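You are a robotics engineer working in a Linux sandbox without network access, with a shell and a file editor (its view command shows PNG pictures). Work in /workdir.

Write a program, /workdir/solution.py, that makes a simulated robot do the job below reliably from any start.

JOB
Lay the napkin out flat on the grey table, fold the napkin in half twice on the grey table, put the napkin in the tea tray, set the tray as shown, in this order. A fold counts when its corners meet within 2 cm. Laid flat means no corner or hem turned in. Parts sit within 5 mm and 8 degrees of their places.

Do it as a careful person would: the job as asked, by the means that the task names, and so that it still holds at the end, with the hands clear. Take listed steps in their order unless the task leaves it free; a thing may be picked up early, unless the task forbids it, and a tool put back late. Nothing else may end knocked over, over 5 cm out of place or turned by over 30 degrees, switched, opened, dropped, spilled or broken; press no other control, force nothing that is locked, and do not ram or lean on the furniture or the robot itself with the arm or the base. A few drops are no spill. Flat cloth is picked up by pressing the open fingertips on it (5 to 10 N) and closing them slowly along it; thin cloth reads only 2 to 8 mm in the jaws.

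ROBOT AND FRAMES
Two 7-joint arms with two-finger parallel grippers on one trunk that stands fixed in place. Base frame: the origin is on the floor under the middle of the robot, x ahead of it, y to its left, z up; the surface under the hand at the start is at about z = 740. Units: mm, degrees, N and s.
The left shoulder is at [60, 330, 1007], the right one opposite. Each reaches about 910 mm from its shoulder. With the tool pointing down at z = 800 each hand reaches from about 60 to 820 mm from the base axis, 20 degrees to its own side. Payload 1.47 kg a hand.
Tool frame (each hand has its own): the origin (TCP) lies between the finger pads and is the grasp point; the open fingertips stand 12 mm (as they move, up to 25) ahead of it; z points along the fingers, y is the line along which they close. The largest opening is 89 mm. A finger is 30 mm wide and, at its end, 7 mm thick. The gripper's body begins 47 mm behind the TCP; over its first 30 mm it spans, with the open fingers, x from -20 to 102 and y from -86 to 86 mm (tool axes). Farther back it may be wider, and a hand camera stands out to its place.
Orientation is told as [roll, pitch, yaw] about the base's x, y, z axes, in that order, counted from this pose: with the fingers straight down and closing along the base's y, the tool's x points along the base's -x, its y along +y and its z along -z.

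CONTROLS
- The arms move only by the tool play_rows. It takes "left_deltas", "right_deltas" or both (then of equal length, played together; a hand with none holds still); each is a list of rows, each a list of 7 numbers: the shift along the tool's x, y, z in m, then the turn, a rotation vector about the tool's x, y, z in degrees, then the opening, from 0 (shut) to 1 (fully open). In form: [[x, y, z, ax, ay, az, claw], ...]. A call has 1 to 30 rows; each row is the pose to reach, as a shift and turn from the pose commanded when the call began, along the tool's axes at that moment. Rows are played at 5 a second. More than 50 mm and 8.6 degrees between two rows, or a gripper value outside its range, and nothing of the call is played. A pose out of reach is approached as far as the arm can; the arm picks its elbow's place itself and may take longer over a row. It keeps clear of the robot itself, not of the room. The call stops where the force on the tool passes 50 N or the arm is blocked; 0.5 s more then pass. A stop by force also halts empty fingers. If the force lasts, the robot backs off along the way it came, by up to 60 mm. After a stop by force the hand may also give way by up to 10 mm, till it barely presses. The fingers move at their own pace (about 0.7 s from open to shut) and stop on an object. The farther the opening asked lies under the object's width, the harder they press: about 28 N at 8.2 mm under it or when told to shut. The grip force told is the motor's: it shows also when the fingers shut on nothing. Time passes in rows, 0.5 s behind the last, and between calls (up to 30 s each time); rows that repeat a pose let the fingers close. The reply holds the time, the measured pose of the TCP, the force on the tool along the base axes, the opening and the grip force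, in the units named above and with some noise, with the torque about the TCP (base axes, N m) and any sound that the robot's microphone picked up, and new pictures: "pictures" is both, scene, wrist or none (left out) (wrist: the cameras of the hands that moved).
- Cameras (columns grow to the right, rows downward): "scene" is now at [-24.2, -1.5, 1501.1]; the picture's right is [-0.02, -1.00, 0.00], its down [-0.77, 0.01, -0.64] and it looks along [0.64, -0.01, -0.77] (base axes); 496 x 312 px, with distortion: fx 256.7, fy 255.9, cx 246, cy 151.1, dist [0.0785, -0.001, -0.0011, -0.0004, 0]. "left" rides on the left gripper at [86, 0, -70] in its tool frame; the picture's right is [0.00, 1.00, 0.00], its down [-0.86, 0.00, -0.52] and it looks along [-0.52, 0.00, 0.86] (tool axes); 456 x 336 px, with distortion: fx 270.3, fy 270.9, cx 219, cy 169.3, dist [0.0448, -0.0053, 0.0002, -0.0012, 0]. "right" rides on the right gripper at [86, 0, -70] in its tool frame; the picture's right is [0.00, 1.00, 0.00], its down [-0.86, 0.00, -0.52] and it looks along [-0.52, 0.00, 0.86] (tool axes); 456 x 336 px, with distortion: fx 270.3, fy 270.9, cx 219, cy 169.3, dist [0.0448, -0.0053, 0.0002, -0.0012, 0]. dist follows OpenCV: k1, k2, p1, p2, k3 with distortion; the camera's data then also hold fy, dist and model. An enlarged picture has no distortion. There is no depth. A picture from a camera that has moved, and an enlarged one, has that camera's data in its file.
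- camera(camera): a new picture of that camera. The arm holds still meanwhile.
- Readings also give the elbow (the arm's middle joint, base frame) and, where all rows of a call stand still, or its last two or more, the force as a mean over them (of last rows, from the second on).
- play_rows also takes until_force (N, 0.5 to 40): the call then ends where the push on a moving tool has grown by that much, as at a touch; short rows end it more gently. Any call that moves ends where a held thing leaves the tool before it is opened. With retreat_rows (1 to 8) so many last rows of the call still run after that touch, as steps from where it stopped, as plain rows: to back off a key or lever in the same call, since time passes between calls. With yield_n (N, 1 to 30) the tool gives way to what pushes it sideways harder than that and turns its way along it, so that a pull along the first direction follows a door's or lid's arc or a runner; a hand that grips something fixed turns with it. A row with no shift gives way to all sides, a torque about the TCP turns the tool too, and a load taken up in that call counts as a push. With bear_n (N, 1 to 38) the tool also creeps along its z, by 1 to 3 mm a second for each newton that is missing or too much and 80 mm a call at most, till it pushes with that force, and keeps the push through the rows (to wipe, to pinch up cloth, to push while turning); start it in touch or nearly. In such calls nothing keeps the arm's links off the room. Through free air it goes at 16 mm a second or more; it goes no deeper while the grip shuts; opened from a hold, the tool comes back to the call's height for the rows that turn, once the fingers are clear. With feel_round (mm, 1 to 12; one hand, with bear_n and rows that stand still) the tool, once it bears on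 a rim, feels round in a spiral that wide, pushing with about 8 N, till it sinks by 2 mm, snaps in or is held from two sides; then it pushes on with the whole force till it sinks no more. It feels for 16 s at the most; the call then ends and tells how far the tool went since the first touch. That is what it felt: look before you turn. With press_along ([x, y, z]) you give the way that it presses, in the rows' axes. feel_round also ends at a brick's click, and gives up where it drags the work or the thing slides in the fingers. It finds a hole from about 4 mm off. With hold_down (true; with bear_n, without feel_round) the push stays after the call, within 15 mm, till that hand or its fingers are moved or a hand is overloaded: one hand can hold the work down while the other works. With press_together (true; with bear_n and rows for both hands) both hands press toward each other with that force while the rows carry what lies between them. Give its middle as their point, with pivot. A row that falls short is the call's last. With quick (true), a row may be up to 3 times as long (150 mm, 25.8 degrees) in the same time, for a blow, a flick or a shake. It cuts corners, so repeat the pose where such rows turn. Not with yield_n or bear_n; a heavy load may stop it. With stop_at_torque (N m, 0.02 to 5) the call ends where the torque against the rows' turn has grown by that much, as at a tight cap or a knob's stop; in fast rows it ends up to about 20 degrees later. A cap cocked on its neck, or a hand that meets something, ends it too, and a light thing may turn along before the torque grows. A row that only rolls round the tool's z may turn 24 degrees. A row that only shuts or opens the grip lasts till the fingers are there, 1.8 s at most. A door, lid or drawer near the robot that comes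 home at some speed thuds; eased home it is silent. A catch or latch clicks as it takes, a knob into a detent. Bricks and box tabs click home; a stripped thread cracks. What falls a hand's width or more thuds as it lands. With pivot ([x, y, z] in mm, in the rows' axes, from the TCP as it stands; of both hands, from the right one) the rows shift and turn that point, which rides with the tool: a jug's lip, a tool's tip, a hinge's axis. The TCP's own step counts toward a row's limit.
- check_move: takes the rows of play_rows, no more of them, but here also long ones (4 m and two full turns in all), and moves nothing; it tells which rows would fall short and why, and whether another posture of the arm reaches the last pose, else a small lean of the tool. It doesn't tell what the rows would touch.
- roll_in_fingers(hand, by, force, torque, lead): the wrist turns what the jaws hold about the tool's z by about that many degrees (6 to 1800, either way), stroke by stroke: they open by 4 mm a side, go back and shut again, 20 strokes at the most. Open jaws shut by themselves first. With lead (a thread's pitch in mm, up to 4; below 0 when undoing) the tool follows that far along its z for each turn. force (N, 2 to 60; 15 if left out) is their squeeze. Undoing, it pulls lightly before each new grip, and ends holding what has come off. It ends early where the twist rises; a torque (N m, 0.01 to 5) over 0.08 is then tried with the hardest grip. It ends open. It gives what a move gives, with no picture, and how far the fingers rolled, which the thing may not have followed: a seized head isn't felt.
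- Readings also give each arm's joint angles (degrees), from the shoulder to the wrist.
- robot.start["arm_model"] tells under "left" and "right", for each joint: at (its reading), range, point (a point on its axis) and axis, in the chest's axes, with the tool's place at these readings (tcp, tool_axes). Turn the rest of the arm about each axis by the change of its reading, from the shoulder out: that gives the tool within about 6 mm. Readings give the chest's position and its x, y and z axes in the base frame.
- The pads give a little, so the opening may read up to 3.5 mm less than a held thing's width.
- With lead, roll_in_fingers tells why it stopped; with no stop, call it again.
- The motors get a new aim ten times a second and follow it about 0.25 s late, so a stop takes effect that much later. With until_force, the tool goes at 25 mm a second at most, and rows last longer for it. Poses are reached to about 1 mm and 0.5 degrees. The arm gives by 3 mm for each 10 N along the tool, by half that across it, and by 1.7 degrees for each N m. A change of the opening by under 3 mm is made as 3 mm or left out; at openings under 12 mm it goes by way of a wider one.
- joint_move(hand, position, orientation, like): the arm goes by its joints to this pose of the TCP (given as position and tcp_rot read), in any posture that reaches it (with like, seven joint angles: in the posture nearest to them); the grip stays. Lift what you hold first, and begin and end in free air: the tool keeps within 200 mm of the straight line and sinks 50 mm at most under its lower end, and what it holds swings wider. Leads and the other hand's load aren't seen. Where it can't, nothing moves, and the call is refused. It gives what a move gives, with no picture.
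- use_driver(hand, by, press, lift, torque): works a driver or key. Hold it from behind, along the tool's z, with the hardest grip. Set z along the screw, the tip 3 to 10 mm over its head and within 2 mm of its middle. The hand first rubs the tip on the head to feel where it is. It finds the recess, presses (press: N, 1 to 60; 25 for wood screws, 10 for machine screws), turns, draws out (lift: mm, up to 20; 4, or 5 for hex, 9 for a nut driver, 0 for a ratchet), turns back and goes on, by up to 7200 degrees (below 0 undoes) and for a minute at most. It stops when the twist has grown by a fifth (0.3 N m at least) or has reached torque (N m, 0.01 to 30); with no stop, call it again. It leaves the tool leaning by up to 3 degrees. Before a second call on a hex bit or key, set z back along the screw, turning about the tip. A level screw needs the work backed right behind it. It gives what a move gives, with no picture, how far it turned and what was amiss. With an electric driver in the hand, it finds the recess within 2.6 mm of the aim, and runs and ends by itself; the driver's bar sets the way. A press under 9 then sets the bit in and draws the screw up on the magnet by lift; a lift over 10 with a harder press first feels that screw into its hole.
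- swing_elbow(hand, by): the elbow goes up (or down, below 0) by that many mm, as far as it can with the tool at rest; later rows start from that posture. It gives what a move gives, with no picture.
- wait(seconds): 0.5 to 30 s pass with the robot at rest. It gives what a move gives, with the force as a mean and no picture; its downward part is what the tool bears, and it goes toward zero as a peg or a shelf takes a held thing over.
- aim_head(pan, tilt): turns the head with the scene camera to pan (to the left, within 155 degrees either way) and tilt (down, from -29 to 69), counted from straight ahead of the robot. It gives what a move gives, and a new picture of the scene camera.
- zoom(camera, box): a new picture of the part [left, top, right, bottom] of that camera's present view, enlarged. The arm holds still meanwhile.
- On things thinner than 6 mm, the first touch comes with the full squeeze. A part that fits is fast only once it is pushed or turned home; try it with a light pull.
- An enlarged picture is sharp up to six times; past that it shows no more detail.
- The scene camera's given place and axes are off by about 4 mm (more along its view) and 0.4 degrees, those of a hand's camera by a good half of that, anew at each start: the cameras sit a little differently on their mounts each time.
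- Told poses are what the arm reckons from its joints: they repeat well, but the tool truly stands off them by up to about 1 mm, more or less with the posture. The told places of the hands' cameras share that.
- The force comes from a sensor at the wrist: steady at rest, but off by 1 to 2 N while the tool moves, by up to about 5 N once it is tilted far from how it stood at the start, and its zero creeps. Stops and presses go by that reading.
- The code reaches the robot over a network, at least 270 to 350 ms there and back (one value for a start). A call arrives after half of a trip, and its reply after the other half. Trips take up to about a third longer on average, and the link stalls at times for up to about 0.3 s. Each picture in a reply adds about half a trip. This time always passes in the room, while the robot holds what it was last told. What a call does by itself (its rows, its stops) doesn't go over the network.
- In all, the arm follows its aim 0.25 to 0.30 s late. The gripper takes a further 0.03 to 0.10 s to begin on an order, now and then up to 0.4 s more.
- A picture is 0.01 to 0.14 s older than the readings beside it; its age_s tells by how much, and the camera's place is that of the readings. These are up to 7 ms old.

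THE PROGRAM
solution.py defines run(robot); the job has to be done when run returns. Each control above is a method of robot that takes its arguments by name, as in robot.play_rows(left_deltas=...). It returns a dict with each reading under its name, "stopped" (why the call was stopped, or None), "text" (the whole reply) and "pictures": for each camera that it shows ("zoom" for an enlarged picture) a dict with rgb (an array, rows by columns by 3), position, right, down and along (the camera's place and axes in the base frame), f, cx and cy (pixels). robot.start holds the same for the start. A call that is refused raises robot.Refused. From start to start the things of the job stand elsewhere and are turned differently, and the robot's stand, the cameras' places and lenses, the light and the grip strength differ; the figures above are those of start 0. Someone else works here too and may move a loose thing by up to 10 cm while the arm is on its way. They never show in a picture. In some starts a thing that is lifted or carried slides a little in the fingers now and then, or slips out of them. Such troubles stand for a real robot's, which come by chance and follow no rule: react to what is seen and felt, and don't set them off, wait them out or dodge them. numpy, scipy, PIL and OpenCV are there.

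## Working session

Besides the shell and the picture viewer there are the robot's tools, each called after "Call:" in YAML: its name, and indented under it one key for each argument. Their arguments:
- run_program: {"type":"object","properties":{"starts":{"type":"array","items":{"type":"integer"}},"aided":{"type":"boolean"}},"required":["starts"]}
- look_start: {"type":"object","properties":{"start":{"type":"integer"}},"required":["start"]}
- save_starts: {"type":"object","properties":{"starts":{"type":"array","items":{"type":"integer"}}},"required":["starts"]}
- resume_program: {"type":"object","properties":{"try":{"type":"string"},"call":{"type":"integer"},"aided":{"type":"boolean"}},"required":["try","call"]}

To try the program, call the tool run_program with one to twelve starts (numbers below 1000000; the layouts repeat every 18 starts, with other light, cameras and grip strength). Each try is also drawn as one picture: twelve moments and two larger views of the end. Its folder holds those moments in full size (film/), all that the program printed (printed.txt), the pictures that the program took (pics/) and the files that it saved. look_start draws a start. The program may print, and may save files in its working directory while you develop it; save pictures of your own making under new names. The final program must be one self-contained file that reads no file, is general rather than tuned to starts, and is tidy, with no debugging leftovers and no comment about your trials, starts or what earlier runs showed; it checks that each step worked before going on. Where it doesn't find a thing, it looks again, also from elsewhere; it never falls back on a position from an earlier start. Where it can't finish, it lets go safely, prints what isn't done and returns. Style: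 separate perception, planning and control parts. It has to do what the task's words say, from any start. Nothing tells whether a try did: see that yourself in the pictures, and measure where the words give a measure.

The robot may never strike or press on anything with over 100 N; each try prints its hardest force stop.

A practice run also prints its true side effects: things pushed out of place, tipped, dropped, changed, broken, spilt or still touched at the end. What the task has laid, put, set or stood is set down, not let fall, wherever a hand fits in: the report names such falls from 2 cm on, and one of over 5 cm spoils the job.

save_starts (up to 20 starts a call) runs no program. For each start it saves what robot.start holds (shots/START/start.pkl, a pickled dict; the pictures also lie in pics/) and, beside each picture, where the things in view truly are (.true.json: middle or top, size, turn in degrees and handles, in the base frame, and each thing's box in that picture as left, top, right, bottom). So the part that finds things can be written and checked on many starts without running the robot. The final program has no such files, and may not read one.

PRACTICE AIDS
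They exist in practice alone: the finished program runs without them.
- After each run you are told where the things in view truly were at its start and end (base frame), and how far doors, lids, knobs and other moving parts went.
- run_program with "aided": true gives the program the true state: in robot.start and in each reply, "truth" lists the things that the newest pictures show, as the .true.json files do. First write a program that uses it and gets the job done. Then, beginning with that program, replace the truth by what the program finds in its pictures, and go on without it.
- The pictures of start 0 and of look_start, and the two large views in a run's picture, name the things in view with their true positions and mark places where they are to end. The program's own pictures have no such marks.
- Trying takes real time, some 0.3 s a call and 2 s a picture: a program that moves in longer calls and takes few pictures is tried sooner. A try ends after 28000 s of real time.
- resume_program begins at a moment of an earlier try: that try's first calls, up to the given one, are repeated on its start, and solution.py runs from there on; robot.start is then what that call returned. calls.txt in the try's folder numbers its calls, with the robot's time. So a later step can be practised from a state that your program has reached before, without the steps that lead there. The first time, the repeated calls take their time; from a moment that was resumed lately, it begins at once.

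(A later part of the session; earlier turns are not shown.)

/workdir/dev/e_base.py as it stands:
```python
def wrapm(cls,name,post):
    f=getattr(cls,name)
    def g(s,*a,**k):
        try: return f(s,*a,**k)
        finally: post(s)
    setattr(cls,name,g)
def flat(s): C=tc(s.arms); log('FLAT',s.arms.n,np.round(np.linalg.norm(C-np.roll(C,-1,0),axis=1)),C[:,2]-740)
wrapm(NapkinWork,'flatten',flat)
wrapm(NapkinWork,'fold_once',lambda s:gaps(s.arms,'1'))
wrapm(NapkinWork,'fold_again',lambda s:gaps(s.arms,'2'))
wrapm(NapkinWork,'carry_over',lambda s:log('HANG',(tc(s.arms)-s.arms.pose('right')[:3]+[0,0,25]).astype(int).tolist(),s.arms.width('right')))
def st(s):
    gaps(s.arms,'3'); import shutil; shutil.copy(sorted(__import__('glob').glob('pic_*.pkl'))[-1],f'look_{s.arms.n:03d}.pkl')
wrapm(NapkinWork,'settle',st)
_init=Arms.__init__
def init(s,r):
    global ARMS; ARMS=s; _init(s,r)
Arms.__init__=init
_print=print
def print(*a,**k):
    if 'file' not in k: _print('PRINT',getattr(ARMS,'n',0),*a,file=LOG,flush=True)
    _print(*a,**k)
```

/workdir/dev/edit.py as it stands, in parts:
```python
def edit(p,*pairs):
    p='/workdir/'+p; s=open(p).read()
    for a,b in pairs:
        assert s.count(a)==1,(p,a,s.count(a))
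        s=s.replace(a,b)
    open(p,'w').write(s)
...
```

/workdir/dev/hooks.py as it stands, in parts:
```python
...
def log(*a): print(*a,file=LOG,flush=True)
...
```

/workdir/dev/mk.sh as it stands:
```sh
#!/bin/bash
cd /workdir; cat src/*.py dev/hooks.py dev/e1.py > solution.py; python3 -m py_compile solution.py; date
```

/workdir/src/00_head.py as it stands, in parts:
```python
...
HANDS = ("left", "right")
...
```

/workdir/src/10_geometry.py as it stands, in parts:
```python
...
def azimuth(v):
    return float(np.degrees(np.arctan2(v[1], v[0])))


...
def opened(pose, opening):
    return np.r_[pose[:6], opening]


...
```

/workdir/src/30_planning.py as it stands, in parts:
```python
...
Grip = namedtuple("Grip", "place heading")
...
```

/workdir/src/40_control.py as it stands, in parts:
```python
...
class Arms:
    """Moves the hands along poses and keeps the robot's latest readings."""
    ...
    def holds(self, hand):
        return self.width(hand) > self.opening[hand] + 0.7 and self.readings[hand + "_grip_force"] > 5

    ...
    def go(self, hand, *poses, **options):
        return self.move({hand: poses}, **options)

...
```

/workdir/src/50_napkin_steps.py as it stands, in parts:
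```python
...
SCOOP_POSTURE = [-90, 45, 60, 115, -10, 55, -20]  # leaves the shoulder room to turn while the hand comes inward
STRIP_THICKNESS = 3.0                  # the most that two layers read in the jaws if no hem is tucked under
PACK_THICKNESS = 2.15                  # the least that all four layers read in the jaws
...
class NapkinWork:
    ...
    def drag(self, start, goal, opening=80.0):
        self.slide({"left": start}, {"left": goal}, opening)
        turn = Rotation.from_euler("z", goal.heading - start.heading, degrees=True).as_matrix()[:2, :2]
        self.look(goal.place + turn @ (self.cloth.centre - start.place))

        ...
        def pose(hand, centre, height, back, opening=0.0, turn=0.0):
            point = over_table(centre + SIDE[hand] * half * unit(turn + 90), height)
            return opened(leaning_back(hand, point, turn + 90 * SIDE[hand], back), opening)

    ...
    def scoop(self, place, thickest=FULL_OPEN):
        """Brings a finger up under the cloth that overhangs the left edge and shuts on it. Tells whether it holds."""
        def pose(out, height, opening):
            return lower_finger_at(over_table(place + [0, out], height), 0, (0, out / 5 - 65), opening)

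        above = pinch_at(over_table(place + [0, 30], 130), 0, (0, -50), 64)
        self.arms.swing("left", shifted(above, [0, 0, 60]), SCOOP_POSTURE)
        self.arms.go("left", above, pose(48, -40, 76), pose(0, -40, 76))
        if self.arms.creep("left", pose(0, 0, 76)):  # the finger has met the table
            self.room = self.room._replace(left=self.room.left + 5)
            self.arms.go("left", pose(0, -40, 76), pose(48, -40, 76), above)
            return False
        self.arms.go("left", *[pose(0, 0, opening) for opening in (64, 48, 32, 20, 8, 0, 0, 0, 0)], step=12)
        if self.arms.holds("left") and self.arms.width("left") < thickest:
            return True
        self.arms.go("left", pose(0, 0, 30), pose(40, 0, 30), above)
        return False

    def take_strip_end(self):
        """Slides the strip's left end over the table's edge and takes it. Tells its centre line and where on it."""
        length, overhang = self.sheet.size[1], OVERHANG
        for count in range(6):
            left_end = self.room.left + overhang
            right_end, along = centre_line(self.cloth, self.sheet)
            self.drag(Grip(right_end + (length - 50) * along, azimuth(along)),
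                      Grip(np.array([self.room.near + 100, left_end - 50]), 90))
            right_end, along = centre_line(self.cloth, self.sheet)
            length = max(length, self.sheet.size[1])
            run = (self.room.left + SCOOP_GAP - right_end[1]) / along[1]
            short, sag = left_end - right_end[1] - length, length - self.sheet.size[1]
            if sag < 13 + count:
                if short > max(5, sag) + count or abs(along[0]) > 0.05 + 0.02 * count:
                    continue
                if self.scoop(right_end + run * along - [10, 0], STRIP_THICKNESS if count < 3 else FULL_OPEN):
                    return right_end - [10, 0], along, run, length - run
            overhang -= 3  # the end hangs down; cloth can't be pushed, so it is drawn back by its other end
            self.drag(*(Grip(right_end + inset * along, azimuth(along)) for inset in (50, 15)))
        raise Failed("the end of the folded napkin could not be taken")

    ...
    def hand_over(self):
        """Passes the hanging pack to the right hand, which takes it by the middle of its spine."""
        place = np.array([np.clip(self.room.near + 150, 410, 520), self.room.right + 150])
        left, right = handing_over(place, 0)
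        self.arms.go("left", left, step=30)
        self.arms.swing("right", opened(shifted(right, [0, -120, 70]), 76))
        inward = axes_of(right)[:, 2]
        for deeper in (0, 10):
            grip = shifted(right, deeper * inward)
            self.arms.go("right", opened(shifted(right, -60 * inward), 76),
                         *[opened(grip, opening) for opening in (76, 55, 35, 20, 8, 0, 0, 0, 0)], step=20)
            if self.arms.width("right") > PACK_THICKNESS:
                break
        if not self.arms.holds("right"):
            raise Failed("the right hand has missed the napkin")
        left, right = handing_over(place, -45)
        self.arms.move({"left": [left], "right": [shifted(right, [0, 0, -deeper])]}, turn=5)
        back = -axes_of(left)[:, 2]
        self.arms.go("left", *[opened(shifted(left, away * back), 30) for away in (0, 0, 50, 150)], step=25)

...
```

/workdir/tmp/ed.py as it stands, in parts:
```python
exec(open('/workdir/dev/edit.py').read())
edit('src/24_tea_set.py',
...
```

View /workdir/tmp/a.png

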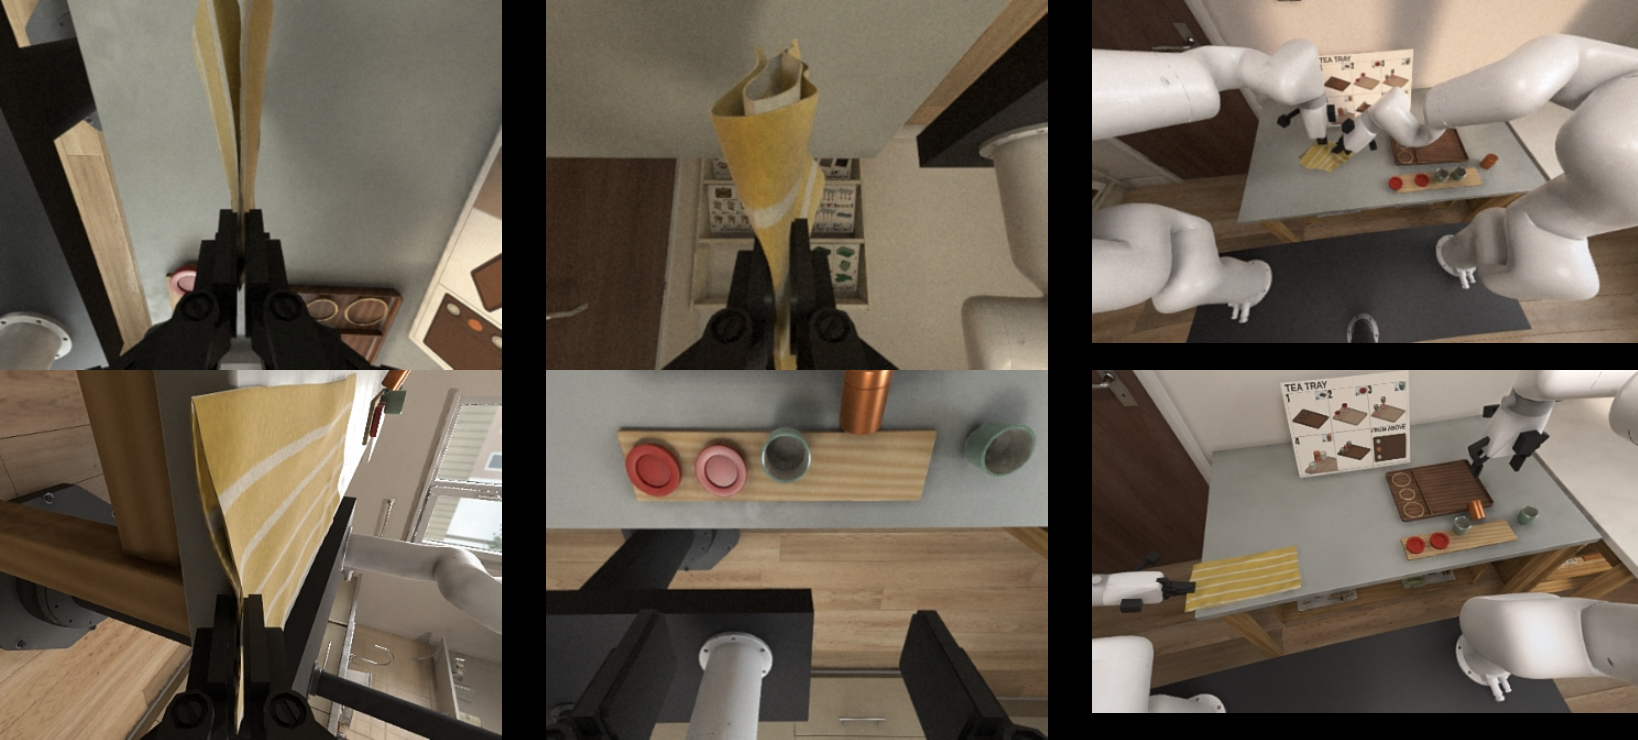

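```bash
cd /workdir && cat > dev/e_t.py <<'EOF'
@guarded
def run(robot):
    a=Arms(robot)
    def st(tag): log(tag,a.readings['time'],[a.readings[h+x] for h in HANDS for x in ('_gripper_width','_grip_force')],a.readings['stopped'],[l for l in a.readings['text'].split('\n') if ':' not in l or 'grip' in l and 'right_' not in l and 'left_' not in l])
    p=a.pose('right')
    a.go('right',*[opened(p,0)]*3); st('shut again')
    a.go('right',*[opened(p,o) for o in (20,0,0,0)]); st('20,0')
    a.go('right',*[opened(p,o) for o in (20,8,0,0,0,0)]); st('20,8,0')
    a.go('right',*[opened(p,o) for o in (76,55,35,20,8,0,0,0,0)]); st('full')
    a.go('right',*[opened(p,o) for o in (76,55,35,20,0,0,0,0)]); st('full no 8')
EOF
cat dev/e_base.py dev/e_t.py > dev/e1.py; bash dev/mk.sh
```

```text
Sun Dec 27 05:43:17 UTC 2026
```

Call:
resume_program:
  try: "094_start405"
  call: 111
  aided: true

```text
start 405: the program ran to its end; ended at 311 s after 5 calls; force stops 0; side effects: tt cloth is still touched; picture: runs/097_start405/film.png
truly, at the start (base frame, mm): napkin middle [492.0, 276.0, 756.0], its own corners [[419.0, 277.0, 741.0], [498.0, 358.0, 748.0], [640.0, 265.0, 741.0], [499.0, 182.0, 743.0]], 33% lying open; grey table top [600.0, -185.0, 740.0], turned 90.0 degrees; tea tray top [536.0, -421.0, 745.0], turned -93.0 degrees; tea tray middle [538.0, -371.0, 749.0], turned -93.0 degrees; red saucer middle [341.0, -187.0, 756.0], turned -21.0 degrees; green tea beaker middle [342.0, -368.0, 774.0], turned -90.0 degrees; red saucer middle [342.0, -296.0, 756.0], turned -90.0 degrees; green tea beaker middle [342.0, -436.0, 774.0], turned -90.0 degrees; copper tea caddy middle [391.0, -586.0, 770.0], turned 116.0 degrees; tea tray leaflet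 middle [795.0, -124.0, 873.0], turned -89.0 degrees; cup board middle [342.0, -360.0, 744.0], turned -90.0 degrees
truly, at the end (base frame, mm): napkin middle [416.0, 72.0, 881.0], its own corners [[419.0, 74.0, 781.0], [431.0, 71.0, 788.0], [409.0, 69.0, 783.0], [413.0, 76.0, 784.0]], 8% lying open; grey table top [600.0, -185.0, 740.0], turned 90.0 degrees; tea tray top [536.0, -421.0, 745.0], turned -93.0 degrees; tea tray middle [538.0, -371.0, 749.0], turned -93.0 degrees; red saucer middle [341.0, -187.0, 756.0], turned -21.0 degrees; green tea beaker middle [342.0, -368.0, 774.0], turned -90.0 degrees; red saucer middle [342.0, -296.0, 756.0], turned -90.0 degrees; green tea beaker middle [342.0, -436.0, 774.0], turned -90.0 degrees; copper tea caddy middle [391.0, -586.0, 770.0], turned 116.0 degrees; tea tray leaflet middle [795.0, -124.0, 873.0], turned -89.0 degrees; cup board middle [342.0, -360.0, 744.0], turned -90.0 degrees
```

```bash
cd /workdir && cut -c1-400 runs/097_start405/log.txt
```

```text
shut again 278.4 [2.9, 27.7, 5.2, 4.6] None []
20,0 281.4 [2.9, 27.8, 3.1, 27.8] None []
20,8,0 288.4 [2.9, 27.9, 3.1, 23.1] None []
full 301.9 [2.9, 28.2, 6.0, 2.9] None []
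full no 8 310.4 [2.9, 28.0, 3.1, 28.1] None []
```

```bash
cd /workdir && for f in runs/0[78]*/log.txt; do grep -H ASYM $f; done | sed 's/runs.//; s/.log.txt:ASYM//' | awk '{print $1,$(NF-1),$NF, ($0~/seen \[\]/?"NOHOLD":"")}' | tr '\n' ';' | cut -c1-4000; sed -n 84,92p runs/094_start403/calls.txt | tr '\n' ';'; sed -n 72,86p runs/094_start405/calls.txt | tr '\n' ';'
```

```text
073_start254 2.4 2.1 ;073_start255 2.1 2.1 ;073_start256 2.0 2.0 ;073_start257 2.1 2.1 ;073_start258 1.9 1.9 ;073_start259 2.4 2.4 ;073_start260 2.0 2.0 ;073_start261 2.1 2.1 ;073_start262 2.0 2.0 ;073_start263 1.9 1.9 ;073_start264 1.9 2.6 ;073_start265 2.0 2.3 ;077_start279 2.4 2.4 ;077_start280 2.0 2.0 ;077_start281 2.0 2.0 ;077_start282 2.0 2.0 ;077_start283 2.0 2.0 ;077_start288 2.1 2.1 ;077_start293 1.9 1.9 ;077_start296 2.0 2.0 ;077_start301 2.0 2.0 ;077_start306 2.0 2.0 ;077_start314 2.0 2.0 ;077_start332 1.9 1.9 ;087_start355 1.9 1.9 ;087_start355 1.9 1.9 ;088_start355 1.9 1.9 ;088_start355 1.9 1.9 ;089_start351 2.0 2.0 ;089_start361 1.9 1.9 ;089_start362 2.0 2.0 ;089_start363 1.9 1.9 ;089_start364 2.0 2.0 ;089_start365 2.0 2.0 ;089_start366 2.4 1.9 ;089_start367 2.0 2.0 ;089_start368 2.4 2.4 ;089_start370 2.0 2.0 ;089_start371 2.0 2.0 ;089_start371 2.0 2.0 ;089_start373 2.0 2.0 ;
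84 198.5 s camera;85 201.8 s joint_move;86 202.2 s camera;87 206.3 s play_rows;88 210.2 s play_rows;89 211.6 s play_rows;90 214.7 s joint_move;91 216.2 s play_rows;92 216.6 s camera;72 170.5 s joint_move;73 170.9 s camera;74 175.1 s play_rows;75 179.8 s play_rows;76 181.1 s play_rows;77 183.9 s joint_move;78 185.4 s play_rows;79 185.9 s camera;80 190.4 s joint_move;81 191.9 s play_rows;82 194.4 s play_rows;83 198.1 s play_rows;84 200.8 s play_rows;85 205.9 s play_rows;86 209.0 s play_rows;
```

```bash
cd /workdir && python3 - <<'EOF'
exec(open('dev/edit.py').read())
edit('src/50_napkin_steps.py',
("for opening in (64, 48, 32, 20, 8, 0, 0, 0, 0)], step=12)","for opening in (64, 48, 34, *SHUTTING)], step=12)"),
("for opening in (76, 55, 35, 20, 8, 0, 0, 0, 0)], step=20)","for opening in (76, 55, 35, *SHUTTING)], step=20)"),
("STRIP_THICKNESS = 3.0 ","SHUTTING = (22, 13, 0, 0, 0, 0)        # with no halt under 12 mm, from where the fingers go by way of a wider opening\nSTRIP_THICKNESS = 3.3 "),
("""            overhang -= 3  # the end hangs down; cloth can't be pushed, so it is drawn back by its other end
            self.drag(*(Grip(right_end + inset * along, azimuth(along)) for inset in (50, 15)))
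""","""            # The end hangs down or is tucked under. Cloth can't be pushed: the strip is drawn back by its other end.
            self.drag(*(Grip(right_end + inset * along, azimuth(along)) for inset in (50, 15)))
            overhang -= np.clip(sag / 4, 0, 4)
"""))
EOF
cat > dev/e_t.py <<'EOF'
@guarded
def run(robot):
    a=Arms(robot)
    def st(tag): log(tag,a.readings['time'],[a.readings[h+x] for h in HANDS for x in ('_gripper_width','_grip_force')],a.readings['stopped'])
    p=a.pose('right')
    for k in range(5):
        a.go('right',*[opened(p,o) for o in (76,55,35,*SHUTTING)]); st('full 13')
    for k in range(2):
        a.go('right',*[opened(p,o) for o in (76,55,35,22,0,0,0,0)]); st('full 22')
EOF
cat dev/e_base.py dev/e_t.py > dev/e1.py; bash dev/mk.sh
```

```text
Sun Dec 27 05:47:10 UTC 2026
```

Call:
resume_program:
  try: "094_start405"
  call: 111
  aided: true

```text
start 405: the program ran to its end; ended at 354 s after 7 calls; force stops 0; side effects: tt cloth is still touched; picture: runs/098_start405/film.png
truly, at the start (base frame, mm): napkin middle [492.0, 276.0, 756.0], its own corners [[419.0, 277.0, 741.0], [498.0, 358.0, 748.0], [640.0, 265.0, 741.0], [499.0, 182.0, 743.0]], 33% lying open; grey table top [600.0, -185.0, 740.0], turned 90.0 degrees; tea tray top [536.0, -421.0, 745.0], turned -93.0 degrees; tea tray middle [538.0, -371.0, 749.0], turned -93.0 degrees; red saucer middle [341.0, -187.0, 756.0], turned -21.0 degrees; green tea beaker middle [342.0, -368.0, 774.0], turned -90.0 degrees; red saucer middle [342.0, -296.0, 756.0], turned -90.0 degrees; green tea beaker middle [342.0, -436.0, 774.0], turned -90.0 degrees; copper tea caddy middle [391.0, -586.0, 770.0], turned 116.0 degrees; tea tray leaflet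 middle [795.0, -124.0, 873.0], turned -89.0 degrees; cup board middle [342.0, -360.0, 744.0], turned -90.0 degrees
truly, at the end (base frame, mm): napkin middle [416.0, 72.0, 881.0], its own corners [[419.0, 75.0, 781.0], [431.0, 71.0, 788.0], [409.0, 69.0, 783.0], [414.0, 76.0, 784.0]], 8% lying open; grey table top [600.0, -185.0, 740.0], turned 90.0 degrees; tea tray top [536.0, -421.0, 745.0], turned -93.0 degrees; tea tray middle [538.0, -371.0, 749.0], turned -93.0 degrees; red saucer middle [341.0, -187.0, 756.0], turned -21.0 degrees; green tea beaker middle [342.0, -368.0, 774.0], turned -90.0 degrees; red saucer middle [342.0, -296.0, 756.0], turned -90.0 degrees; green tea beaker middle [342.0, -436.0, 774.0], turned -90.0 degrees; copper tea caddy middle [391.0, -586.0, 770.0], turned 116.0 degrees; tea tray leaflet middle [795.0, -124.0, 873.0], turned -89.0 degrees; cup board middle [342.0, -360.0, 744.0], turned -90.0 degrees
```

```bash
cd /workdir && cut -c1-400 runs/098_start405/log.txt; grep -n "opened(\|opening" src/5*.py src/30*.py src/32*.py | cut -c1-170
```

```text
full 13 294.8 [2.9, 27.7, 4.4, 9.7] None
full 13 303.5 [2.9, 27.8, 3.1, 28.0] None
full 13 316.8 [2.9, 27.8, 4.7, 8.0] None
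full 13 326.1 [2.9, 27.9, 3.1, 27.6] None
full 13 339.6 [2.9, 27.8, 3.1, 27.7] None
full 22 344.6 [2.9, 28.2, 3.1, 27.8] None
full 22 353.6 [2.9, 28.1, 3.1, 27.8] None
src/50_napkin_steps.py:11:SHUTTING = (22, 13, 0, 0, 0, 0)        # with no halt under 12 mm, from where the fingers go by way of a wider opening
src/50_napkin_steps.py:65:    def slide(self, starts, goals, opening, level=0.0):
src/50_napkin_steps.py:69:            return tips_at(over_table(grip.place, level + height), grip.heading, lean, opening)
src/50_napkin_steps.py:75:        self.arms.rise(starts, 90, max(opening, 60))
src/50_napkin_steps.py:77:    def drag(self, start, goal, opening=80.0):
src/50_napkin_steps.py:78:        self.slide({"left": start}, {"left": goal}, opening)
src/50_napkin_steps.py:134:        """Presses the fingertips on the cloth, takes them slowly from one opening to the other and lifts a little."""
src/50_napkin_steps.py:135:        def tips(hand, height, opening):
src/50_napkin_steps.py:136:            return opened(tips_at(over_table(grips[hand].place, height), grips[hand].heading, opening=start), opening)
src/50_napkin_steps.py:139:        openings = [start] * 7 + list(np.linspace(start, end, 9)) + [end] * 3
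src/50_napkin_steps.py:141:            self.arms.move({h: [tips(h, 5, opening) for opening in openings] for h in grips}, bear_n=10)
src/50_napkin_steps.py:156:            self.arms.move({h: [tips_at(over_table(grip.place, 130), grip.heading, opening=PINCH_OPENING)]
src/50_napkin_steps.py:175:        def pose(hand, centre, height, back, opening=0.0, turn=0.0):
src/50_napkin_steps.py:177:            return opened(leaning_back(hand, point, turn + 90 * SIDE[hand], back), opening)
src/50_napkin_steps.py:203:        def pose(out, height, opening):
src/50_napkin_steps.py:204:            return lower_finger_at(over_table(place + [0, out], height), 0, (0, out / 5 - 65), opening)
src/50_napkin_steps.py:213:        self.arms.go("left", *[pose(0, 0, opening) for opening in (64, 48, 34, *SHUTTING)], step=12)
src/50_napkin_steps.py:247:        def pose(run, height, lean, opening=0.0):
src/50_napkin_steps.py:248:            return pinch_at(over_table(right_end + run * along, height), azimuth(along) - 90, lean * along, opening)
src/50_napkin_steps.py:281:        self.arms.swing("right", opened(shifted(right, [0, -120, 70]), 76))
src/50_napkin_steps.py:285:            self.arms.go("right", opened(shifted(right, -60 * inward), 76),
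src/50_napkin_steps.py:286:                         *[opened(grip, opening) for opening in (76, 55, 35, *SHUTTING)], step=20)
src/50_napkin_steps.py:294:        self.arms.go("left", *[opened(shifted(left, away * back), 30) for away in (0, 0, 50, 150)], step=25)
src/50_napkin_steps.py:305:        self.arms.go("right", *[opened(shifted(way[-1], [*away * back, up]), 22)
src/50_napkin_steps.py:329:            pose = opened(self.arms.pose(hand), max(self.arms.width(hand), 30))
src/52_tray_steps.py:114:        self.arms.go("right", *[opened(pose, width + change) for change in (8, 3, -2, -9, -9, -9)])
src/52_tray_steps.py:122:            return opened(holding(kind, place, height, heading, lean), 2 * kind.radius + play)
src/52_tray_steps.py:140:        self.arms.go("right", *[opened(pose, width + change) for change in (-2, 3, 9, 9)])
src/52_tray_steps.py:142:        pose = opened(shifted(pose, back), width + 9)
src/52_tray_steps.py:158:        self.arms.go("right", opened(shifted(take, [0, 0, 80]), put[6]), shifted(put, [0, 0, 85]),
src/52_tray_steps.py:195:            return opened(holding(kind, place, foot + depth, heading, lean), 2 * kind.radius - 9)
src/32_tea_plan.py:52:def round_fallen(point, heading, lean, opening):
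src/32_tea_plan.py:54:    return tcp_at(point - FALLEN_GRIP * tool_axes(heading, lean)[:, 2], heading, lean, opening)
```

```bash
cd /workdir && python3 - <<'EOF'
exec(open('dev/edit.py').read())
edit('src/50_napkin_steps.py',
("SHUTTING = (22, 13, 0, 0, 0, 0)        # with no halt under 12 mm, from where the fingers go by way of a wider opening","SHUTTING = (35, 22, 0, 0, 0, 0)        # openings; the last stroke is long, as a short one may stall on springy cloth"),
("(64, 48, 34, *SHUTTING)","(64, 48, *SHUTTING)"),
("(76, 55, 35, *SHUTTING)","(76, 55, *SHUTTING)"))
edit('src/40_control.py',('self.readings[hand + "_grip_force"] > 5','self.readings[hand + "_grip_force"] > 2'))
EOF
bash dev/final.sh
```

```text
1765 solution.py
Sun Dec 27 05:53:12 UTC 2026
```

Call:
run_program:
  starts: [408,409,410,411,412,413,414,415,416,417,418,419]

```text
start 408: the program ran to its end; ended at 763 s after 356 calls; force stops 0; side effects: none; picture: runs/099_start408/film.png
truly, at the start (base frame, mm): napkin middle [532.0, 286.0, 757.0], its own corners [[462.0, 284.0, 740.0], [543.0, 385.0, 763.0], [670.0, 322.0, 741.0], [496.0, 222.0, 741.0]], 34% lying open; grey table top [700.0, -135.0, 740.0], turned 90.0 degrees; tea tray top [653.0, -389.0, 745.0], turned -87.0 degrees; tea tray middle [651.0, -339.0, 749.0], turned -87.0 degrees; red saucer middle [459.0, -116.0, 752.0], turned 26.0 degrees; green tea beaker middle [442.0, -318.0, 774.0], turned -90.0 degrees; red saucer middle [442.0, -246.0, 756.0], turned -90.0 degrees; green tea beaker middle [461.0, -404.0, 774.0], turned 64.0 degrees; copper tea caddy middle [471.0, -537.0, 762.0], turned -178.0 degrees; cup board middle [442.0, -310.0, 744.0], turned -90.0 degrees
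truly, at the end (base frame, mm): napkin middle [648.0, -377.0, 747.0], its own corners [[720.0, -449.0, 747.0], [723.0, -436.0, 746.0], [725.0, -439.0, 749.0], [718.0, -445.0, 750.0]], 27% lying open; grey table top [700.0, -135.0, 740.0], turned 90.0 degrees; tea tray top [652.0, -389.0, 745.0], turned -87.0 degrees; tea tray middle [650.0, -339.0, 749.0], turned -87.0 degrees; red saucer middle [572.0, -235.0, 752.0], turned -97.0 degrees; green tea beaker middle [718.0, -229.0, 779.0], turned -96.0 degrees; red saucer middle [717.0, -229.0, 752.0], turned -164.0 degrees; green tea beaker middle [572.0, -235.0, 779.0], turned 78.0 degrees; copper tea caddy middle [645.0, -232.0, 775.0], turned -97.0 degrees; cup board middle [440.0, -310.0, 744.0], turned -89.0 degrees
truly, parts that move: green mailer front wall turns from 90 (shut) to 0 (open) degrees: -0 at the start, -0 to -0 on the way, -0 at the end
Trying again: what was held has slipped out.
Trying again: what was held has slipped out.
Trying again: a finger met something beside the beaker.
Trying again: what was held has slipped out.
Trying again: what was held has slipped out.
Done: the napkin lies folded in the tray, and the tray is set.

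start 409: the program ran to its end; ended at 667 s after 293 calls; force stops 0; side effects: none; picture: runs/099_start409/film.png
truly, at the start (base frame, mm): napkin middle [653.0, 408.0, 758.0], its own corners [[547.0, 418.0, 741.0], [652.0, 494.0, 745.0], [792.0, 414.0, 741.0], [610.0, 330.0, 741.0]], 35% lying open; grey table top [750.0, -35.0, 740.0], turned 90.0 degrees; tea tray top [678.0, -306.0, 745.0], turned -97.0 degrees; tea tray middle [684.0, -256.0, 749.0], turned -97.0 degrees; red saucer middle [492.0, -70.0, 756.0], turned -90.0 degrees; green tea beaker middle [492.0, -218.0, 774.0], turned -90.0 degrees; red saucer middle [492.0, -146.0, 756.0], turned -90.0 degrees; green tea beaker middle [499.0, -433.0, 765.0], turned -7.0 degrees; copper tea caddy middle [501.0, -327.0, 779.0], turned 18.0 degrees; cup board middle [492.0, -210.0, 744.0], turned -90.0 degrees
truly, at the end (base frame, mm): napkin middle [676.0, -298.0, 748.0], its own corners [[735.0, -379.0, 747.0], [735.0, -373.0, 746.0], [739.0, -373.0, 753.0], [734.0, -377.0, 754.0]], 27% lying open; grey table top [750.0, -35.0, 740.0], turned 90.0 degrees; tea tray top [678.0, -306.0, 745.0], turned -97.0 degrees; tea tray middle [684.0, -256.0, 749.0], turned -97.0 degrees; red saucer middle [626.0, -141.0, 752.0], turned 171.0 degrees; green tea beaker middle [772.0, -159.0, 779.0], turned -114.0 degrees; green tea beaker middle [624.0, -141.0, 779.0], turned 19.0 degrees; copper tea caddy middle [698.0, -150.0, 775.0], turned 10.0 degrees; cup board middle [492.0, -210.0, 744.0], turned -90.0 degrees
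truly, parts that move: green mailer left front ear turns from 90 (shut) to 0 (open) degrees: -0 at the start, -0 to -0 on the way, -0 at the end; green mailer front wall turns from 90 (shut) to 0 (open) degrees: -0 at the start, -0 to -0 on the way, -0 at the end
Trying again: a finger met something beside the beaker.
Done: the napkin lies folded in the tray, and the tray is set.

start 410: the program ran to its end; ended at 519 s after 235 calls; force stops 0; side effects: none; picture: runs/099_start410/film.png
truly, at the start (base frame, mm): napkin middle [464.0, 275.0, 757.0], its own corners [[435.0, 300.0, 741.0], [527.0, 342.0, 748.0], [579.0, 199.0, 741.0], [416.0, 203.0, 741.0]], 36% lying open; grey table top [650.0, -185.0, 740.0], turned 90.0 degrees; tea tray top [601.0, -446.0, 745.0], turned -92.0 degrees; tea tray middle [603.0, -396.0, 749.0], turned -92.0 degrees; red saucer middle [402.0, -94.0, 747.0], turned -62.0 degrees; green tea beaker middle [392.0, -368.0, 774.0], turned -90.0 degrees; red saucer middle [392.0, -296.0, 756.0], turned -90.0 degrees; green tea beaker middle [392.0, -436.0, 774.0], turned -90.0 degrees; copper tea caddy middle [393.0, -591.0, 770.0], turned 34.0 degrees; cup board middle [392.0, -360.0, 744.0], turned -90.0 degrees
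truly, at the end (base frame, mm): napkin middle [594.0, -432.0, 748.0], its own corners [[664.0, -504.0, 747.0], [661.0, -499.0, 746.0], [666.0, -500.0, 748.0], [664.0, -501.0, 748.0]], 26% lying open; grey table top [650.0, -185.0, 740.0], turned 90.0 degrees; tea tray top [601.0, -446.0, 745.0], turned -92.0 degrees; tea tray middle [603.0, -396.0, 749.0], turned -92.0 degrees; red saucer middle [534.0, -287.0, 752.0], turned -99.0 degrees; green tea beaker middle [676.0, -291.0, 779.0], turned -25.0 degrees; red saucer middle [677.0, -290.0, 752.0], turned -175.0 degrees; green tea beaker middle [532.0, -287.0, 779.0], turned -74.0 degrees; copper tea caddy middle [606.0, -289.0, 775.0], turned 71.0 degrees; cup board middle [392.0, -360.0, 744.0], turned -90.0 degrees
Done: the napkin lies folded in the tray, and the tray is set.

start 411: the program ran to its end; ended at 700 s after 311 calls; force stops 0; side effects: none; picture: runs/099_start411/film.png
truly, at the start (base frame, mm): napkin middle [566.0, 354.0, 758.0], its own corners [[534.0, 374.0, 741.0], [585.0, 439.0, 748.0], [691.0, 336.0, 741.0], [519.0, 277.0, 741.0]], 33% lying open; grey table top [650.0, -85.0, 740.0], turned 90.0 degrees; tea tray top [598.0, -349.0, 745.0], turned -88.0 degrees; tea tray middle [596.0, -299.0, 749.0], turned -88.0 degrees; red saucer middle [406.0, -66.0, 752.0], turned 90.0 degrees; green tea beaker middle [408.0, -279.0, 774.0], turned -156.0 degrees; red saucer middle [396.0, -193.0, 756.0], turned -91.0 degrees; green tea beaker middle [416.0, -488.0, 765.0], turned 171.0 degrees; copper tea caddy middle [408.0, -416.0, 779.0], turned 85.0 degrees; cup board middle [395.0, -257.0, 744.0], turned -91.0 degrees
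truly, at the end (base frame, mm): napkin middle [594.0, -341.0, 748.0], its own corners [[665.0, -411.0, 747.0], [662.0, -409.0, 746.0], [670.0, -405.0, 753.0], [664.0, -409.0, 748.0]], 27% lying open; grey table top [650.0, -85.0, 740.0], turned 90.0 degrees; tea tray top [598.0, -349.0, 745.0], turned -88.0 degrees; tea tray middle [596.0, -299.0, 749.0], turned -88.0 degrees; red saucer middle [519.0, -194.0, 752.0], turned 4.0 degrees; green tea beaker middle [518.0, -194.0, 779.0], turned -172.0 degrees; red saucer middle [665.0, -189.0, 752.0], turned 179.0 degrees; green tea beaker middle [665.0, -190.0, 779.0], turned 176.0 degrees; copper tea caddy middle [592.0, -192.0, 775.0], turned 102.0 degrees; cup board middle [393.0, -257.0, 744.0], turned -91.0 degrees
Trying again: the beaker is not in the fingers.
Done: the napkin lies folded in the tray, and the tray is set.

start 412: the program ran to its end; ended at 640 s after 289 calls; force stops 0; side effects: none; picture: runs/099_start412/film.png
truly, at the start (base frame, mm): napkin middle [506.0, 260.0, 761.0], its own corners [[473.0, 281.0, 744.0], [554.0, 330.0, 760.0], [616.0, 214.0, 742.0], [450.0, 187.0, 741.0]], 30% lying open; grey table top [650.0, -185.0, 740.0], turned 90.0 degrees; tea tray top [605.0, -416.0, 745.0], turned -86.0 degrees; tea tray middle [601.0, -366.0, 749.0], turned -86.0 degrees; red saucer middle [462.0, -110.0, 747.0], turned 64.0 degrees; green tea beaker middle [392.0, -368.0, 774.0], turned -90.0 degrees; red saucer middle [392.0, -296.0, 756.0], turned -90.0 degrees; green tea beaker middle [392.0, -436.0, 774.0], turned -90.0 degrees; copper tea caddy middle [418.0, -591.0, 762.0], turned -7.0 degrees; cup board middle [392.0, -360.0, 744.0], turned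 -90.0 degrees; tea tray leaflet middle [848.0, -85.0, 873.0], turned -88.0 degrees
truly, at the end (base frame, mm): napkin middle [598.0, -405.0, 747.0], its own corners [[674.0, -471.0, 746.0], [675.0, -464.0, 746.0], [676.0, -465.0, 749.0], [673.0, -472.0, 746.0]], 27% lying open; grey table top [650.0, -185.0, 740.0], turned 90.0 degrees; tea tray top [605.0, -416.0, 745.0], turned -86.0 degrees; tea tray middle [601.0, -366.0, 749.0], turned -86.0 degrees; red saucer middle [666.0, -253.0, 752.0], turned 40.0 degrees; green tea beaker middle [666.0, -252.0, 779.0], turned -47.0 degrees; red saucer middle [519.0, -265.0, 752.0], turned -172.0 degrees; green tea beaker middle [518.0, -265.0, 779.0], turned -69.0 degrees; copper tea caddy middle [593.0, -259.0, 775.0], turned 103.0 degrees; cup board middle [394.0, -360.0, 744.0], turned -91.0 degrees
Trying again: a finger met something beside the beaker.
Done: the napkin lies folded in the tray, and the tray is set.

start 413: the program ran to its end; ended at 594 s after 275 calls; force stops 0; side effects: none; picture: runs/099_start413/film.png
truly, at the start (base frame, mm): napkin middle [499.0, 337.0, 754.0], its own corners [[441.0, 355.0, 741.0], [552.0, 410.0, 742.0], [627.0, 275.0, 741.0], [452.0, 267.0, 749.0]], 38% lying open; grey table top [600.0, -135.0, 740.0], turned 90.0 degrees; tea tray top [562.0, -386.0, 745.0], turned -89.0 degrees; tea tray middle [562.0, -336.0, 749.0], turned -89.0 degrees; red saucer middle [348.0, -123.0, 753.0], turned -103.0 degrees; green tea beaker middle [342.0, -318.0, 774.0], turned -90.0 degrees; red saucer middle [342.0, -246.0, 756.0], turned -90.0 degrees; green tea beaker middle [342.0, -386.0, 774.0], turned -90.0 degrees; copper tea caddy middle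 [367.0, -539.0, 762.0], turned 5.0 degrees; cup board middle [342.0, -310.0, 744.0], turned -90.0 degrees; tea tray leaflet middle [813.0, -79.0, 873.0], turned -86.0 degrees
truly, at the end (base frame, mm): napkin middle [557.0, -376.0, 747.0], its own corners [[628.0, -448.0, 747.0], [624.0, -443.0, 746.0], [630.0, -443.0, 748.0], [624.0, -448.0, 748.0]], 27% lying open; grey table top [600.0, -135.0, 740.0], turned 90.0 degrees; tea tray top [562.0, -386.0, 745.0], turned -89.0 degrees; tea tray middle [562.0, -336.0, 749.0], turned -89.0 degrees; red saucer middle [487.0, -228.0, 752.0], turned -137.0 degrees; green tea beaker middle [634.0, -226.0, 779.0], turned -21.0 degrees; red saucer middle [633.0, -226.0, 752.0], turned -9.0 degrees; green tea beaker middle [487.0, -227.0, 779.0], turned -86.0 degrees; copper tea caddy middle [562.0, -227.0, 775.0], turned 9.0 degrees; cup board middle [337.0, -310.0, 744.0], turned -88.0 degrees
Trying again: the saucer is not in the fingers.
Done: the napkin lies folded in the tray, and the tray is set.

start 414: the program ran to its end; ended at 575 s after 252 calls; force stops 0; side effects: none; picture: runs/099_start414/film.png
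truly, at the start (base frame, mm): napkin middle [649.0, 396.0, 759.0], its own corners [[604.0, 395.0, 742.0], [635.0, 484.0, 752.0], [712.0, 349.0, 785.0], [630.0, 299.0, 741.0]], 28% lying open; grey table top [750.0, -35.0, 740.0], turned 90.0 degrees; tea tray top [669.0, -277.0, 745.0], turned -94.0 degrees; tea tray middle [672.0, -228.0, 749.0], turned -94.0 degrees; red saucer middle [492.0, -37.0, 756.0], turned -118.0 degrees; green tea beaker middle [492.0, -218.0, 774.0], turned -90.0 degrees; red saucer middle [492.0, -146.0, 756.0], turned -90.0 degrees; green tea beaker middle [492.0, -286.0, 774.0], turned -90.0 degrees; copper tea caddy middle [492.0, -354.0, 779.0], turned -90.0 degrees; cup board middle [492.0, -210.0, 744.0], turned -90.0 degrees
truly, at the end (base frame, mm): napkin middle [668.0, -265.0, 747.0], its own corners [[732.0, -340.0, 747.0], [733.0, -334.0, 746.0], [737.0, -335.0, 748.0], [735.0, -341.0, 748.0]], 27% lying open; grey table top [750.0, -35.0, 740.0], turned 90.0 degrees; tea tray top [669.0, -277.0, 745.0], turned -94.0 degrees; tea tray middle [672.0, -228.0, 749.0], turned -94.0 degrees; red saucer middle [606.0, -116.0, 752.0], turned 153.0 degrees; green tea beaker middle [750.0, -124.0, 779.0], turned -158.0 degrees; red saucer middle [750.0, -125.0, 752.0], turned 173.0 degrees; green tea beaker middle [605.0, -115.0, 779.0], turned -159.0 degrees; copper tea caddy middle [679.0, -120.0, 775.0], turned -91.0 degrees; cup board middle [493.0, -210.0, 744.0], turned -90.0 degrees
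truly, parts that move: green mailer left front ear turns from 90 (shut) to 0 (open) degrees: -0 at the start, -0 to -0 on the way, -0 at the end
Done: the napkin lies folded in the tray, and the tray is set.

start 415: the program ran to its end; ended at 553 s after 259 calls; force stops 0; side effects: none; picture: runs/099_start415/film.png
truly, at the start (base frame, mm): napkin middle [562.0, 254.0, 758.0], its own corners [[488.0, 256.0, 741.0], [553.0, 337.0, 747.0], [694.0, 296.0, 741.0], [535.0, 155.0, 741.0]], 33% lying open; grey table top [700.0, -185.0, 740.0], turned 90.0 degrees; tea tray top [642.0, -423.0, 745.0], turned -92.0 degrees; tea tray middle [644.0, -373.0, 749.0], turned -92.0 degrees; red saucer middle [444.0, -207.0, 756.0], turned -89.0 degrees; green tea beaker middle [446.0, -354.0, 774.0], turned -89.0 degrees; red saucer middle [445.0, -282.0, 756.0], turned -89.0 degrees; green tea beaker middle [447.0, -422.0, 774.0], turned -89.0 degrees; copper tea caddy middle [456.0, -545.0, 774.0], turned 178.0 degrees; cup board middle [446.0, -346.0, 744.0], turned -89.0 degrees
truly, at the end (base frame, mm): napkin middle [636.0, -406.0, 747.0], its own corners [[707.0, -478.0, 746.0], [706.0, -472.0, 746.0], [708.0, -473.0, 748.0], [705.0, -480.0, 747.0]], 27% lying open; grey table top [700.0, -185.0, 740.0], turned 90.0 degrees; tea tray top [642.0, -423.0, 745.0], turned -92.0 degrees; tea tray middle [644.0, -373.0, 749.0], turned -92.0 degrees; red saucer middle [575.0, -262.0, 752.0], turned -101.0 degrees; green tea beaker middle [720.0, -268.0, 779.0], turned -28.0 degrees; green tea beaker middle [574.0, -262.0, 779.0], turned -68.0 degrees; copper tea caddy middle [648.0, -264.0, 775.0], turned -99.0 degrees; cup board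 middle [446.0, -346.0, 744.0], turned -89.0 degrees
Done: the napkin lies folded in the tray, and the tray is set.

start 416: the program ran to its end; ended at 627 s after 272 calls; force stops 0; side effects: none; picture: runs/099_start416/film.png
truly, at the start (base frame, mm): napkin middle [491.0, 306.0, 759.0], its own corners [[437.0, 328.0, 741.0], [508.0, 400.0, 746.0], [610.0, 293.0, 745.0], [447.0, 232.0, 743.0]], 34% lying open; grey table top [650.0, -185.0, 740.0], turned 90.0 degrees; tea tray top [599.0, -429.0, 745.0], turned -93.0 degrees; tea tray middle [601.0, -379.0, 749.0], turned -93.0 degrees; red saucer middle [407.0, -183.0, 755.0], turned -28.0 degrees; green tea beaker middle [392.0, -368.0, 774.0], turned -90.0 degrees; red saucer middle [392.0, -296.0, 756.0], turned -90.0 degrees; green tea beaker middle [401.0, -592.0, 765.0], turned -126.0 degrees; copper tea caddy middle [392.0, -504.0, 779.0], turned -90.0 degrees; cup board middle [392.0, -360.0, 744.0], turned -90.0 degrees
truly, at the end (base frame, mm): napkin middle [595.0, -421.0, 748.0], its own corners [[660.0, -498.0, 748.0], [658.0, -491.0, 746.0], [667.0, -490.0, 753.0], [661.0, -493.0, 753.0]], 26% lying open; grey table top [650.0, -185.0, 740.0], turned 90.0 degrees; tea tray top [599.0, -429.0, 745.0], turned -93.0 degrees; tea tray middle [601.0, -379.0, 749.0], turned -93.0 degrees; red saucer middle [534.0, -268.0, 752.0], turned -96.0 degrees; green tea beaker middle [678.0, -275.0, 779.0], turned -85.0 degrees; red saucer middle [680.0, -275.0, 752.0], turned 174.0 degrees; green tea beaker middle [533.0, -269.0, 779.0], turned -92.0 degrees; copper tea caddy middle [607.0, -271.0, 775.0], turned -65.0 degrees; cup board middle [388.0, -360.0, 744.0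], turned -89.0 degrees
Trying again: the saucer is not in the fingers.
Done: the napkin lies folded in the tray, and the tray is set.

start 417: the program ran to its end; ended at 559 s after 260 calls; force stops 0; side effects: none; picture: runs/099_start417/film.png
truly, at the start (base frame, mm): napkin middle [423.0, 373.0, 759.0], its own corners [[384.0, 388.0, 741.0], [456.0, 447.0, 746.0], [547.0, 358.0, 755.0], [359.0, 281.0, 741.0]], 33% lying open; grey table top [600.0, -85.0, 740.0], turned 90.0 degrees; tea tray top [528.0, -315.0, 745.0], turned -90.0 degrees; tea tray middle [528.0, -265.0, 749.0], turned -90.0 degrees; red saucer middle [530.0, -32.0, 747.0], turned -64.0 degrees; green tea beaker middle [342.0, -268.0, 774.0], turned -90.0 degrees; red saucer middle [342.0, -196.0, 756.0], turned -90.0 degrees; green tea beaker middle [360.0, -370.0, 774.0], turned 72.0 degrees; copper tea caddy middle [386.0, -475.0, 770.0], turned 126.0 degrees; cup board middle [342.0, -260.0, 744.0], turned -90.0 degrees; tea tray leaflet middle [793.0, 39.0, 873.0], turned -94.0 degrees
truly, at the end (base frame, mm): napkin middle [523.0, -301.0, 748.0], its own corners [[596.0, -371.0, 747.0], [591.0, -367.0, 746.0], [598.0, -366.0, 748.0], [595.0, -371.0, 748.0]], 26% lying open; grey table top [600.0, -85.0, 740.0], turned 90.0 degrees; tea tray top [528.0, -315.0, 745.0], turned -90.0 degrees; tea tray middle [528.0, -265.0, 749.0], turned -90.0 degrees; red saucer middle [601.0, -157.0, 752.0], turned -97.0 degrees; green tea beaker middle [599.0, -158.0, 779.0], turned -62.0 degrees; red saucer middle [454.0, -158.0, 752.0], turned -174.0 degrees; green tea beaker middle [452.0, -159.0, 779.0], turned 140.0 degrees; copper tea caddy middle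 [528.0, -158.0, 775.0], turned 151.0 degrees; cup board middle [342.0, -260.0, 744.0], turned -90.0 degrees
Done: the napkin lies folded in the tray, and the tray is set.

start 418: the program ran to its end; ended at 599 s after 266 calls; force stops 0; side effects: none; picture: runs/099_start418/film.png
truly, at the start (base frame, mm): napkin middle [588.0, 355.0, 759.0], its own corners [[508.0, 356.0, 741.0], [582.0, 435.0, 751.0], [721.0, 398.0, 741.0], [540.0, 274.0, 742.0]], 32% lying open; grey table top [700.0, -85.0, 740.0], turned 90.0 degrees; tea tray top [625.0, -358.0, 745.0], turned -88.0 degrees; tea tray middle [624.0, -308.0, 749.0], turned -88.0 degrees; red saucer middle [458.0, -86.0, 756.0], turned -73.0 degrees; green tea beaker middle [442.0, -268.0, 774.0], turned -90.0 degrees; red saucer middle [442.0, -196.0, 756.0], turned -90.0 degrees; green tea beaker middle [442.0, -336.0, 774.0], turned -90.0 degrees; copper tea caddy middle [442.0, -404.0, 779.0], turned -90.0 degrees; cup board middle [442.0, -260.0, 744.0], turned -90.0 degrees
truly, at the end (base frame, mm): napkin middle [622.0, -348.0, 747.0], its own corners [[696.0, -418.0, 746.0], [697.0, -409.0, 746.0], [693.0, -414.0, 748.0], [695.0, -420.0, 747.0]], 26% lying open; grey table top [700.0, -85.0, 740.0], turned 90.0 degrees; tea tray top [625.0, -358.0, 745.0], turned -88.0 degrees; tea tray middle [624.0, -308.0, 749.0], turned -88.0 degrees; red saucer middle [547.0, -203.0, 752.0], turned -132.0 degrees; green tea beaker middle [691.0, -197.0, 779.0], turned -156.0 degrees; red saucer middle [692.0, -198.0, 752.0], turned -176.0 degrees; green tea beaker middle [547.0, -202.0, 779.0], turned -25.0 degrees; copper tea caddy middle [621.0, -199.0, 775.0], turned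 -78.0 degrees; cup board middle [438.0, -260.0, 744.0], turned -88.0 degrees
Trying again: what was held has slipped out.
Done: the napkin lies folded in the tray, and the tray is set.

start 419: the program ran to its end; ended at 515 s after 239 calls; force stops 0; side effects: none; picture: runs/099_start419/film.png
truly, at the start (base frame, mm): napkin middle [630.0, 164.0, 759.0], its own corners [[588.0, 214.0, 750.0], [688.0, 228.0, 746.0], [744.0, 111.0, 741.0], [573.0, 102.0, 743.0]], 33% lying open; grey table top [750.0, -235.0, 740.0], turned 90.0 degrees; tea tray top [684.0, -475.0, 745.0], turned -91.0 degrees; tea tray middle [685.0, -425.0, 749.0], turned -91.0 degrees; red saucer middle [502.0, -143.0, 747.0], turned -31.0 degrees; green tea beaker middle [492.0, -418.0, 774.0], turned -90.0 degrees; red saucer middle [492.0, -346.0, 756.0], turned -90.0 degrees; green tea beaker middle [503.0, -503.0, 774.0], turned -147.0 degrees; copper tea caddy middle [510.0, -636.0, 770.0], turned 136.0 degrees; cup board middle [492.0, -410.0, 744.0], turned -90.0 degrees
truly, at the end (base frame, mm): napkin middle [679.0, -465.0, 748.0], its own corners [[750.0, -535.0, 747.0], [748.0, -525.0, 746.0], [756.0, -530.0, 748.0], [750.0, -536.0, 748.0]], 27% lying open; grey table top [750.0, -235.0, 740.0], turned 90.0 degrees; tea tray top [684.0, -475.0, 745.0], turned -91.0 degrees; tea tray middle [685.0, -425.0, 749.0], turned -91.0 degrees; red saucer middle [613.0, -316.0, 752.0], turned -47.0 degrees; green tea beaker middle [760.0, -317.0, 779.0], turned -51.0 degrees; red saucer middle [761.0, -318.0, 752.0], turned 7.0 degrees; green tea beaker middle [613.0, -315.0, 779.0], turned -127.0 degrees; copper tea caddy middle [688.0, -317.0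, 775.0], turned 170.0 degrees; cup board middle [492.0, -410.0, 744.0], turned -90.0 degrees
Done: the napkin lies folded in the tray, and the tray is set.
```

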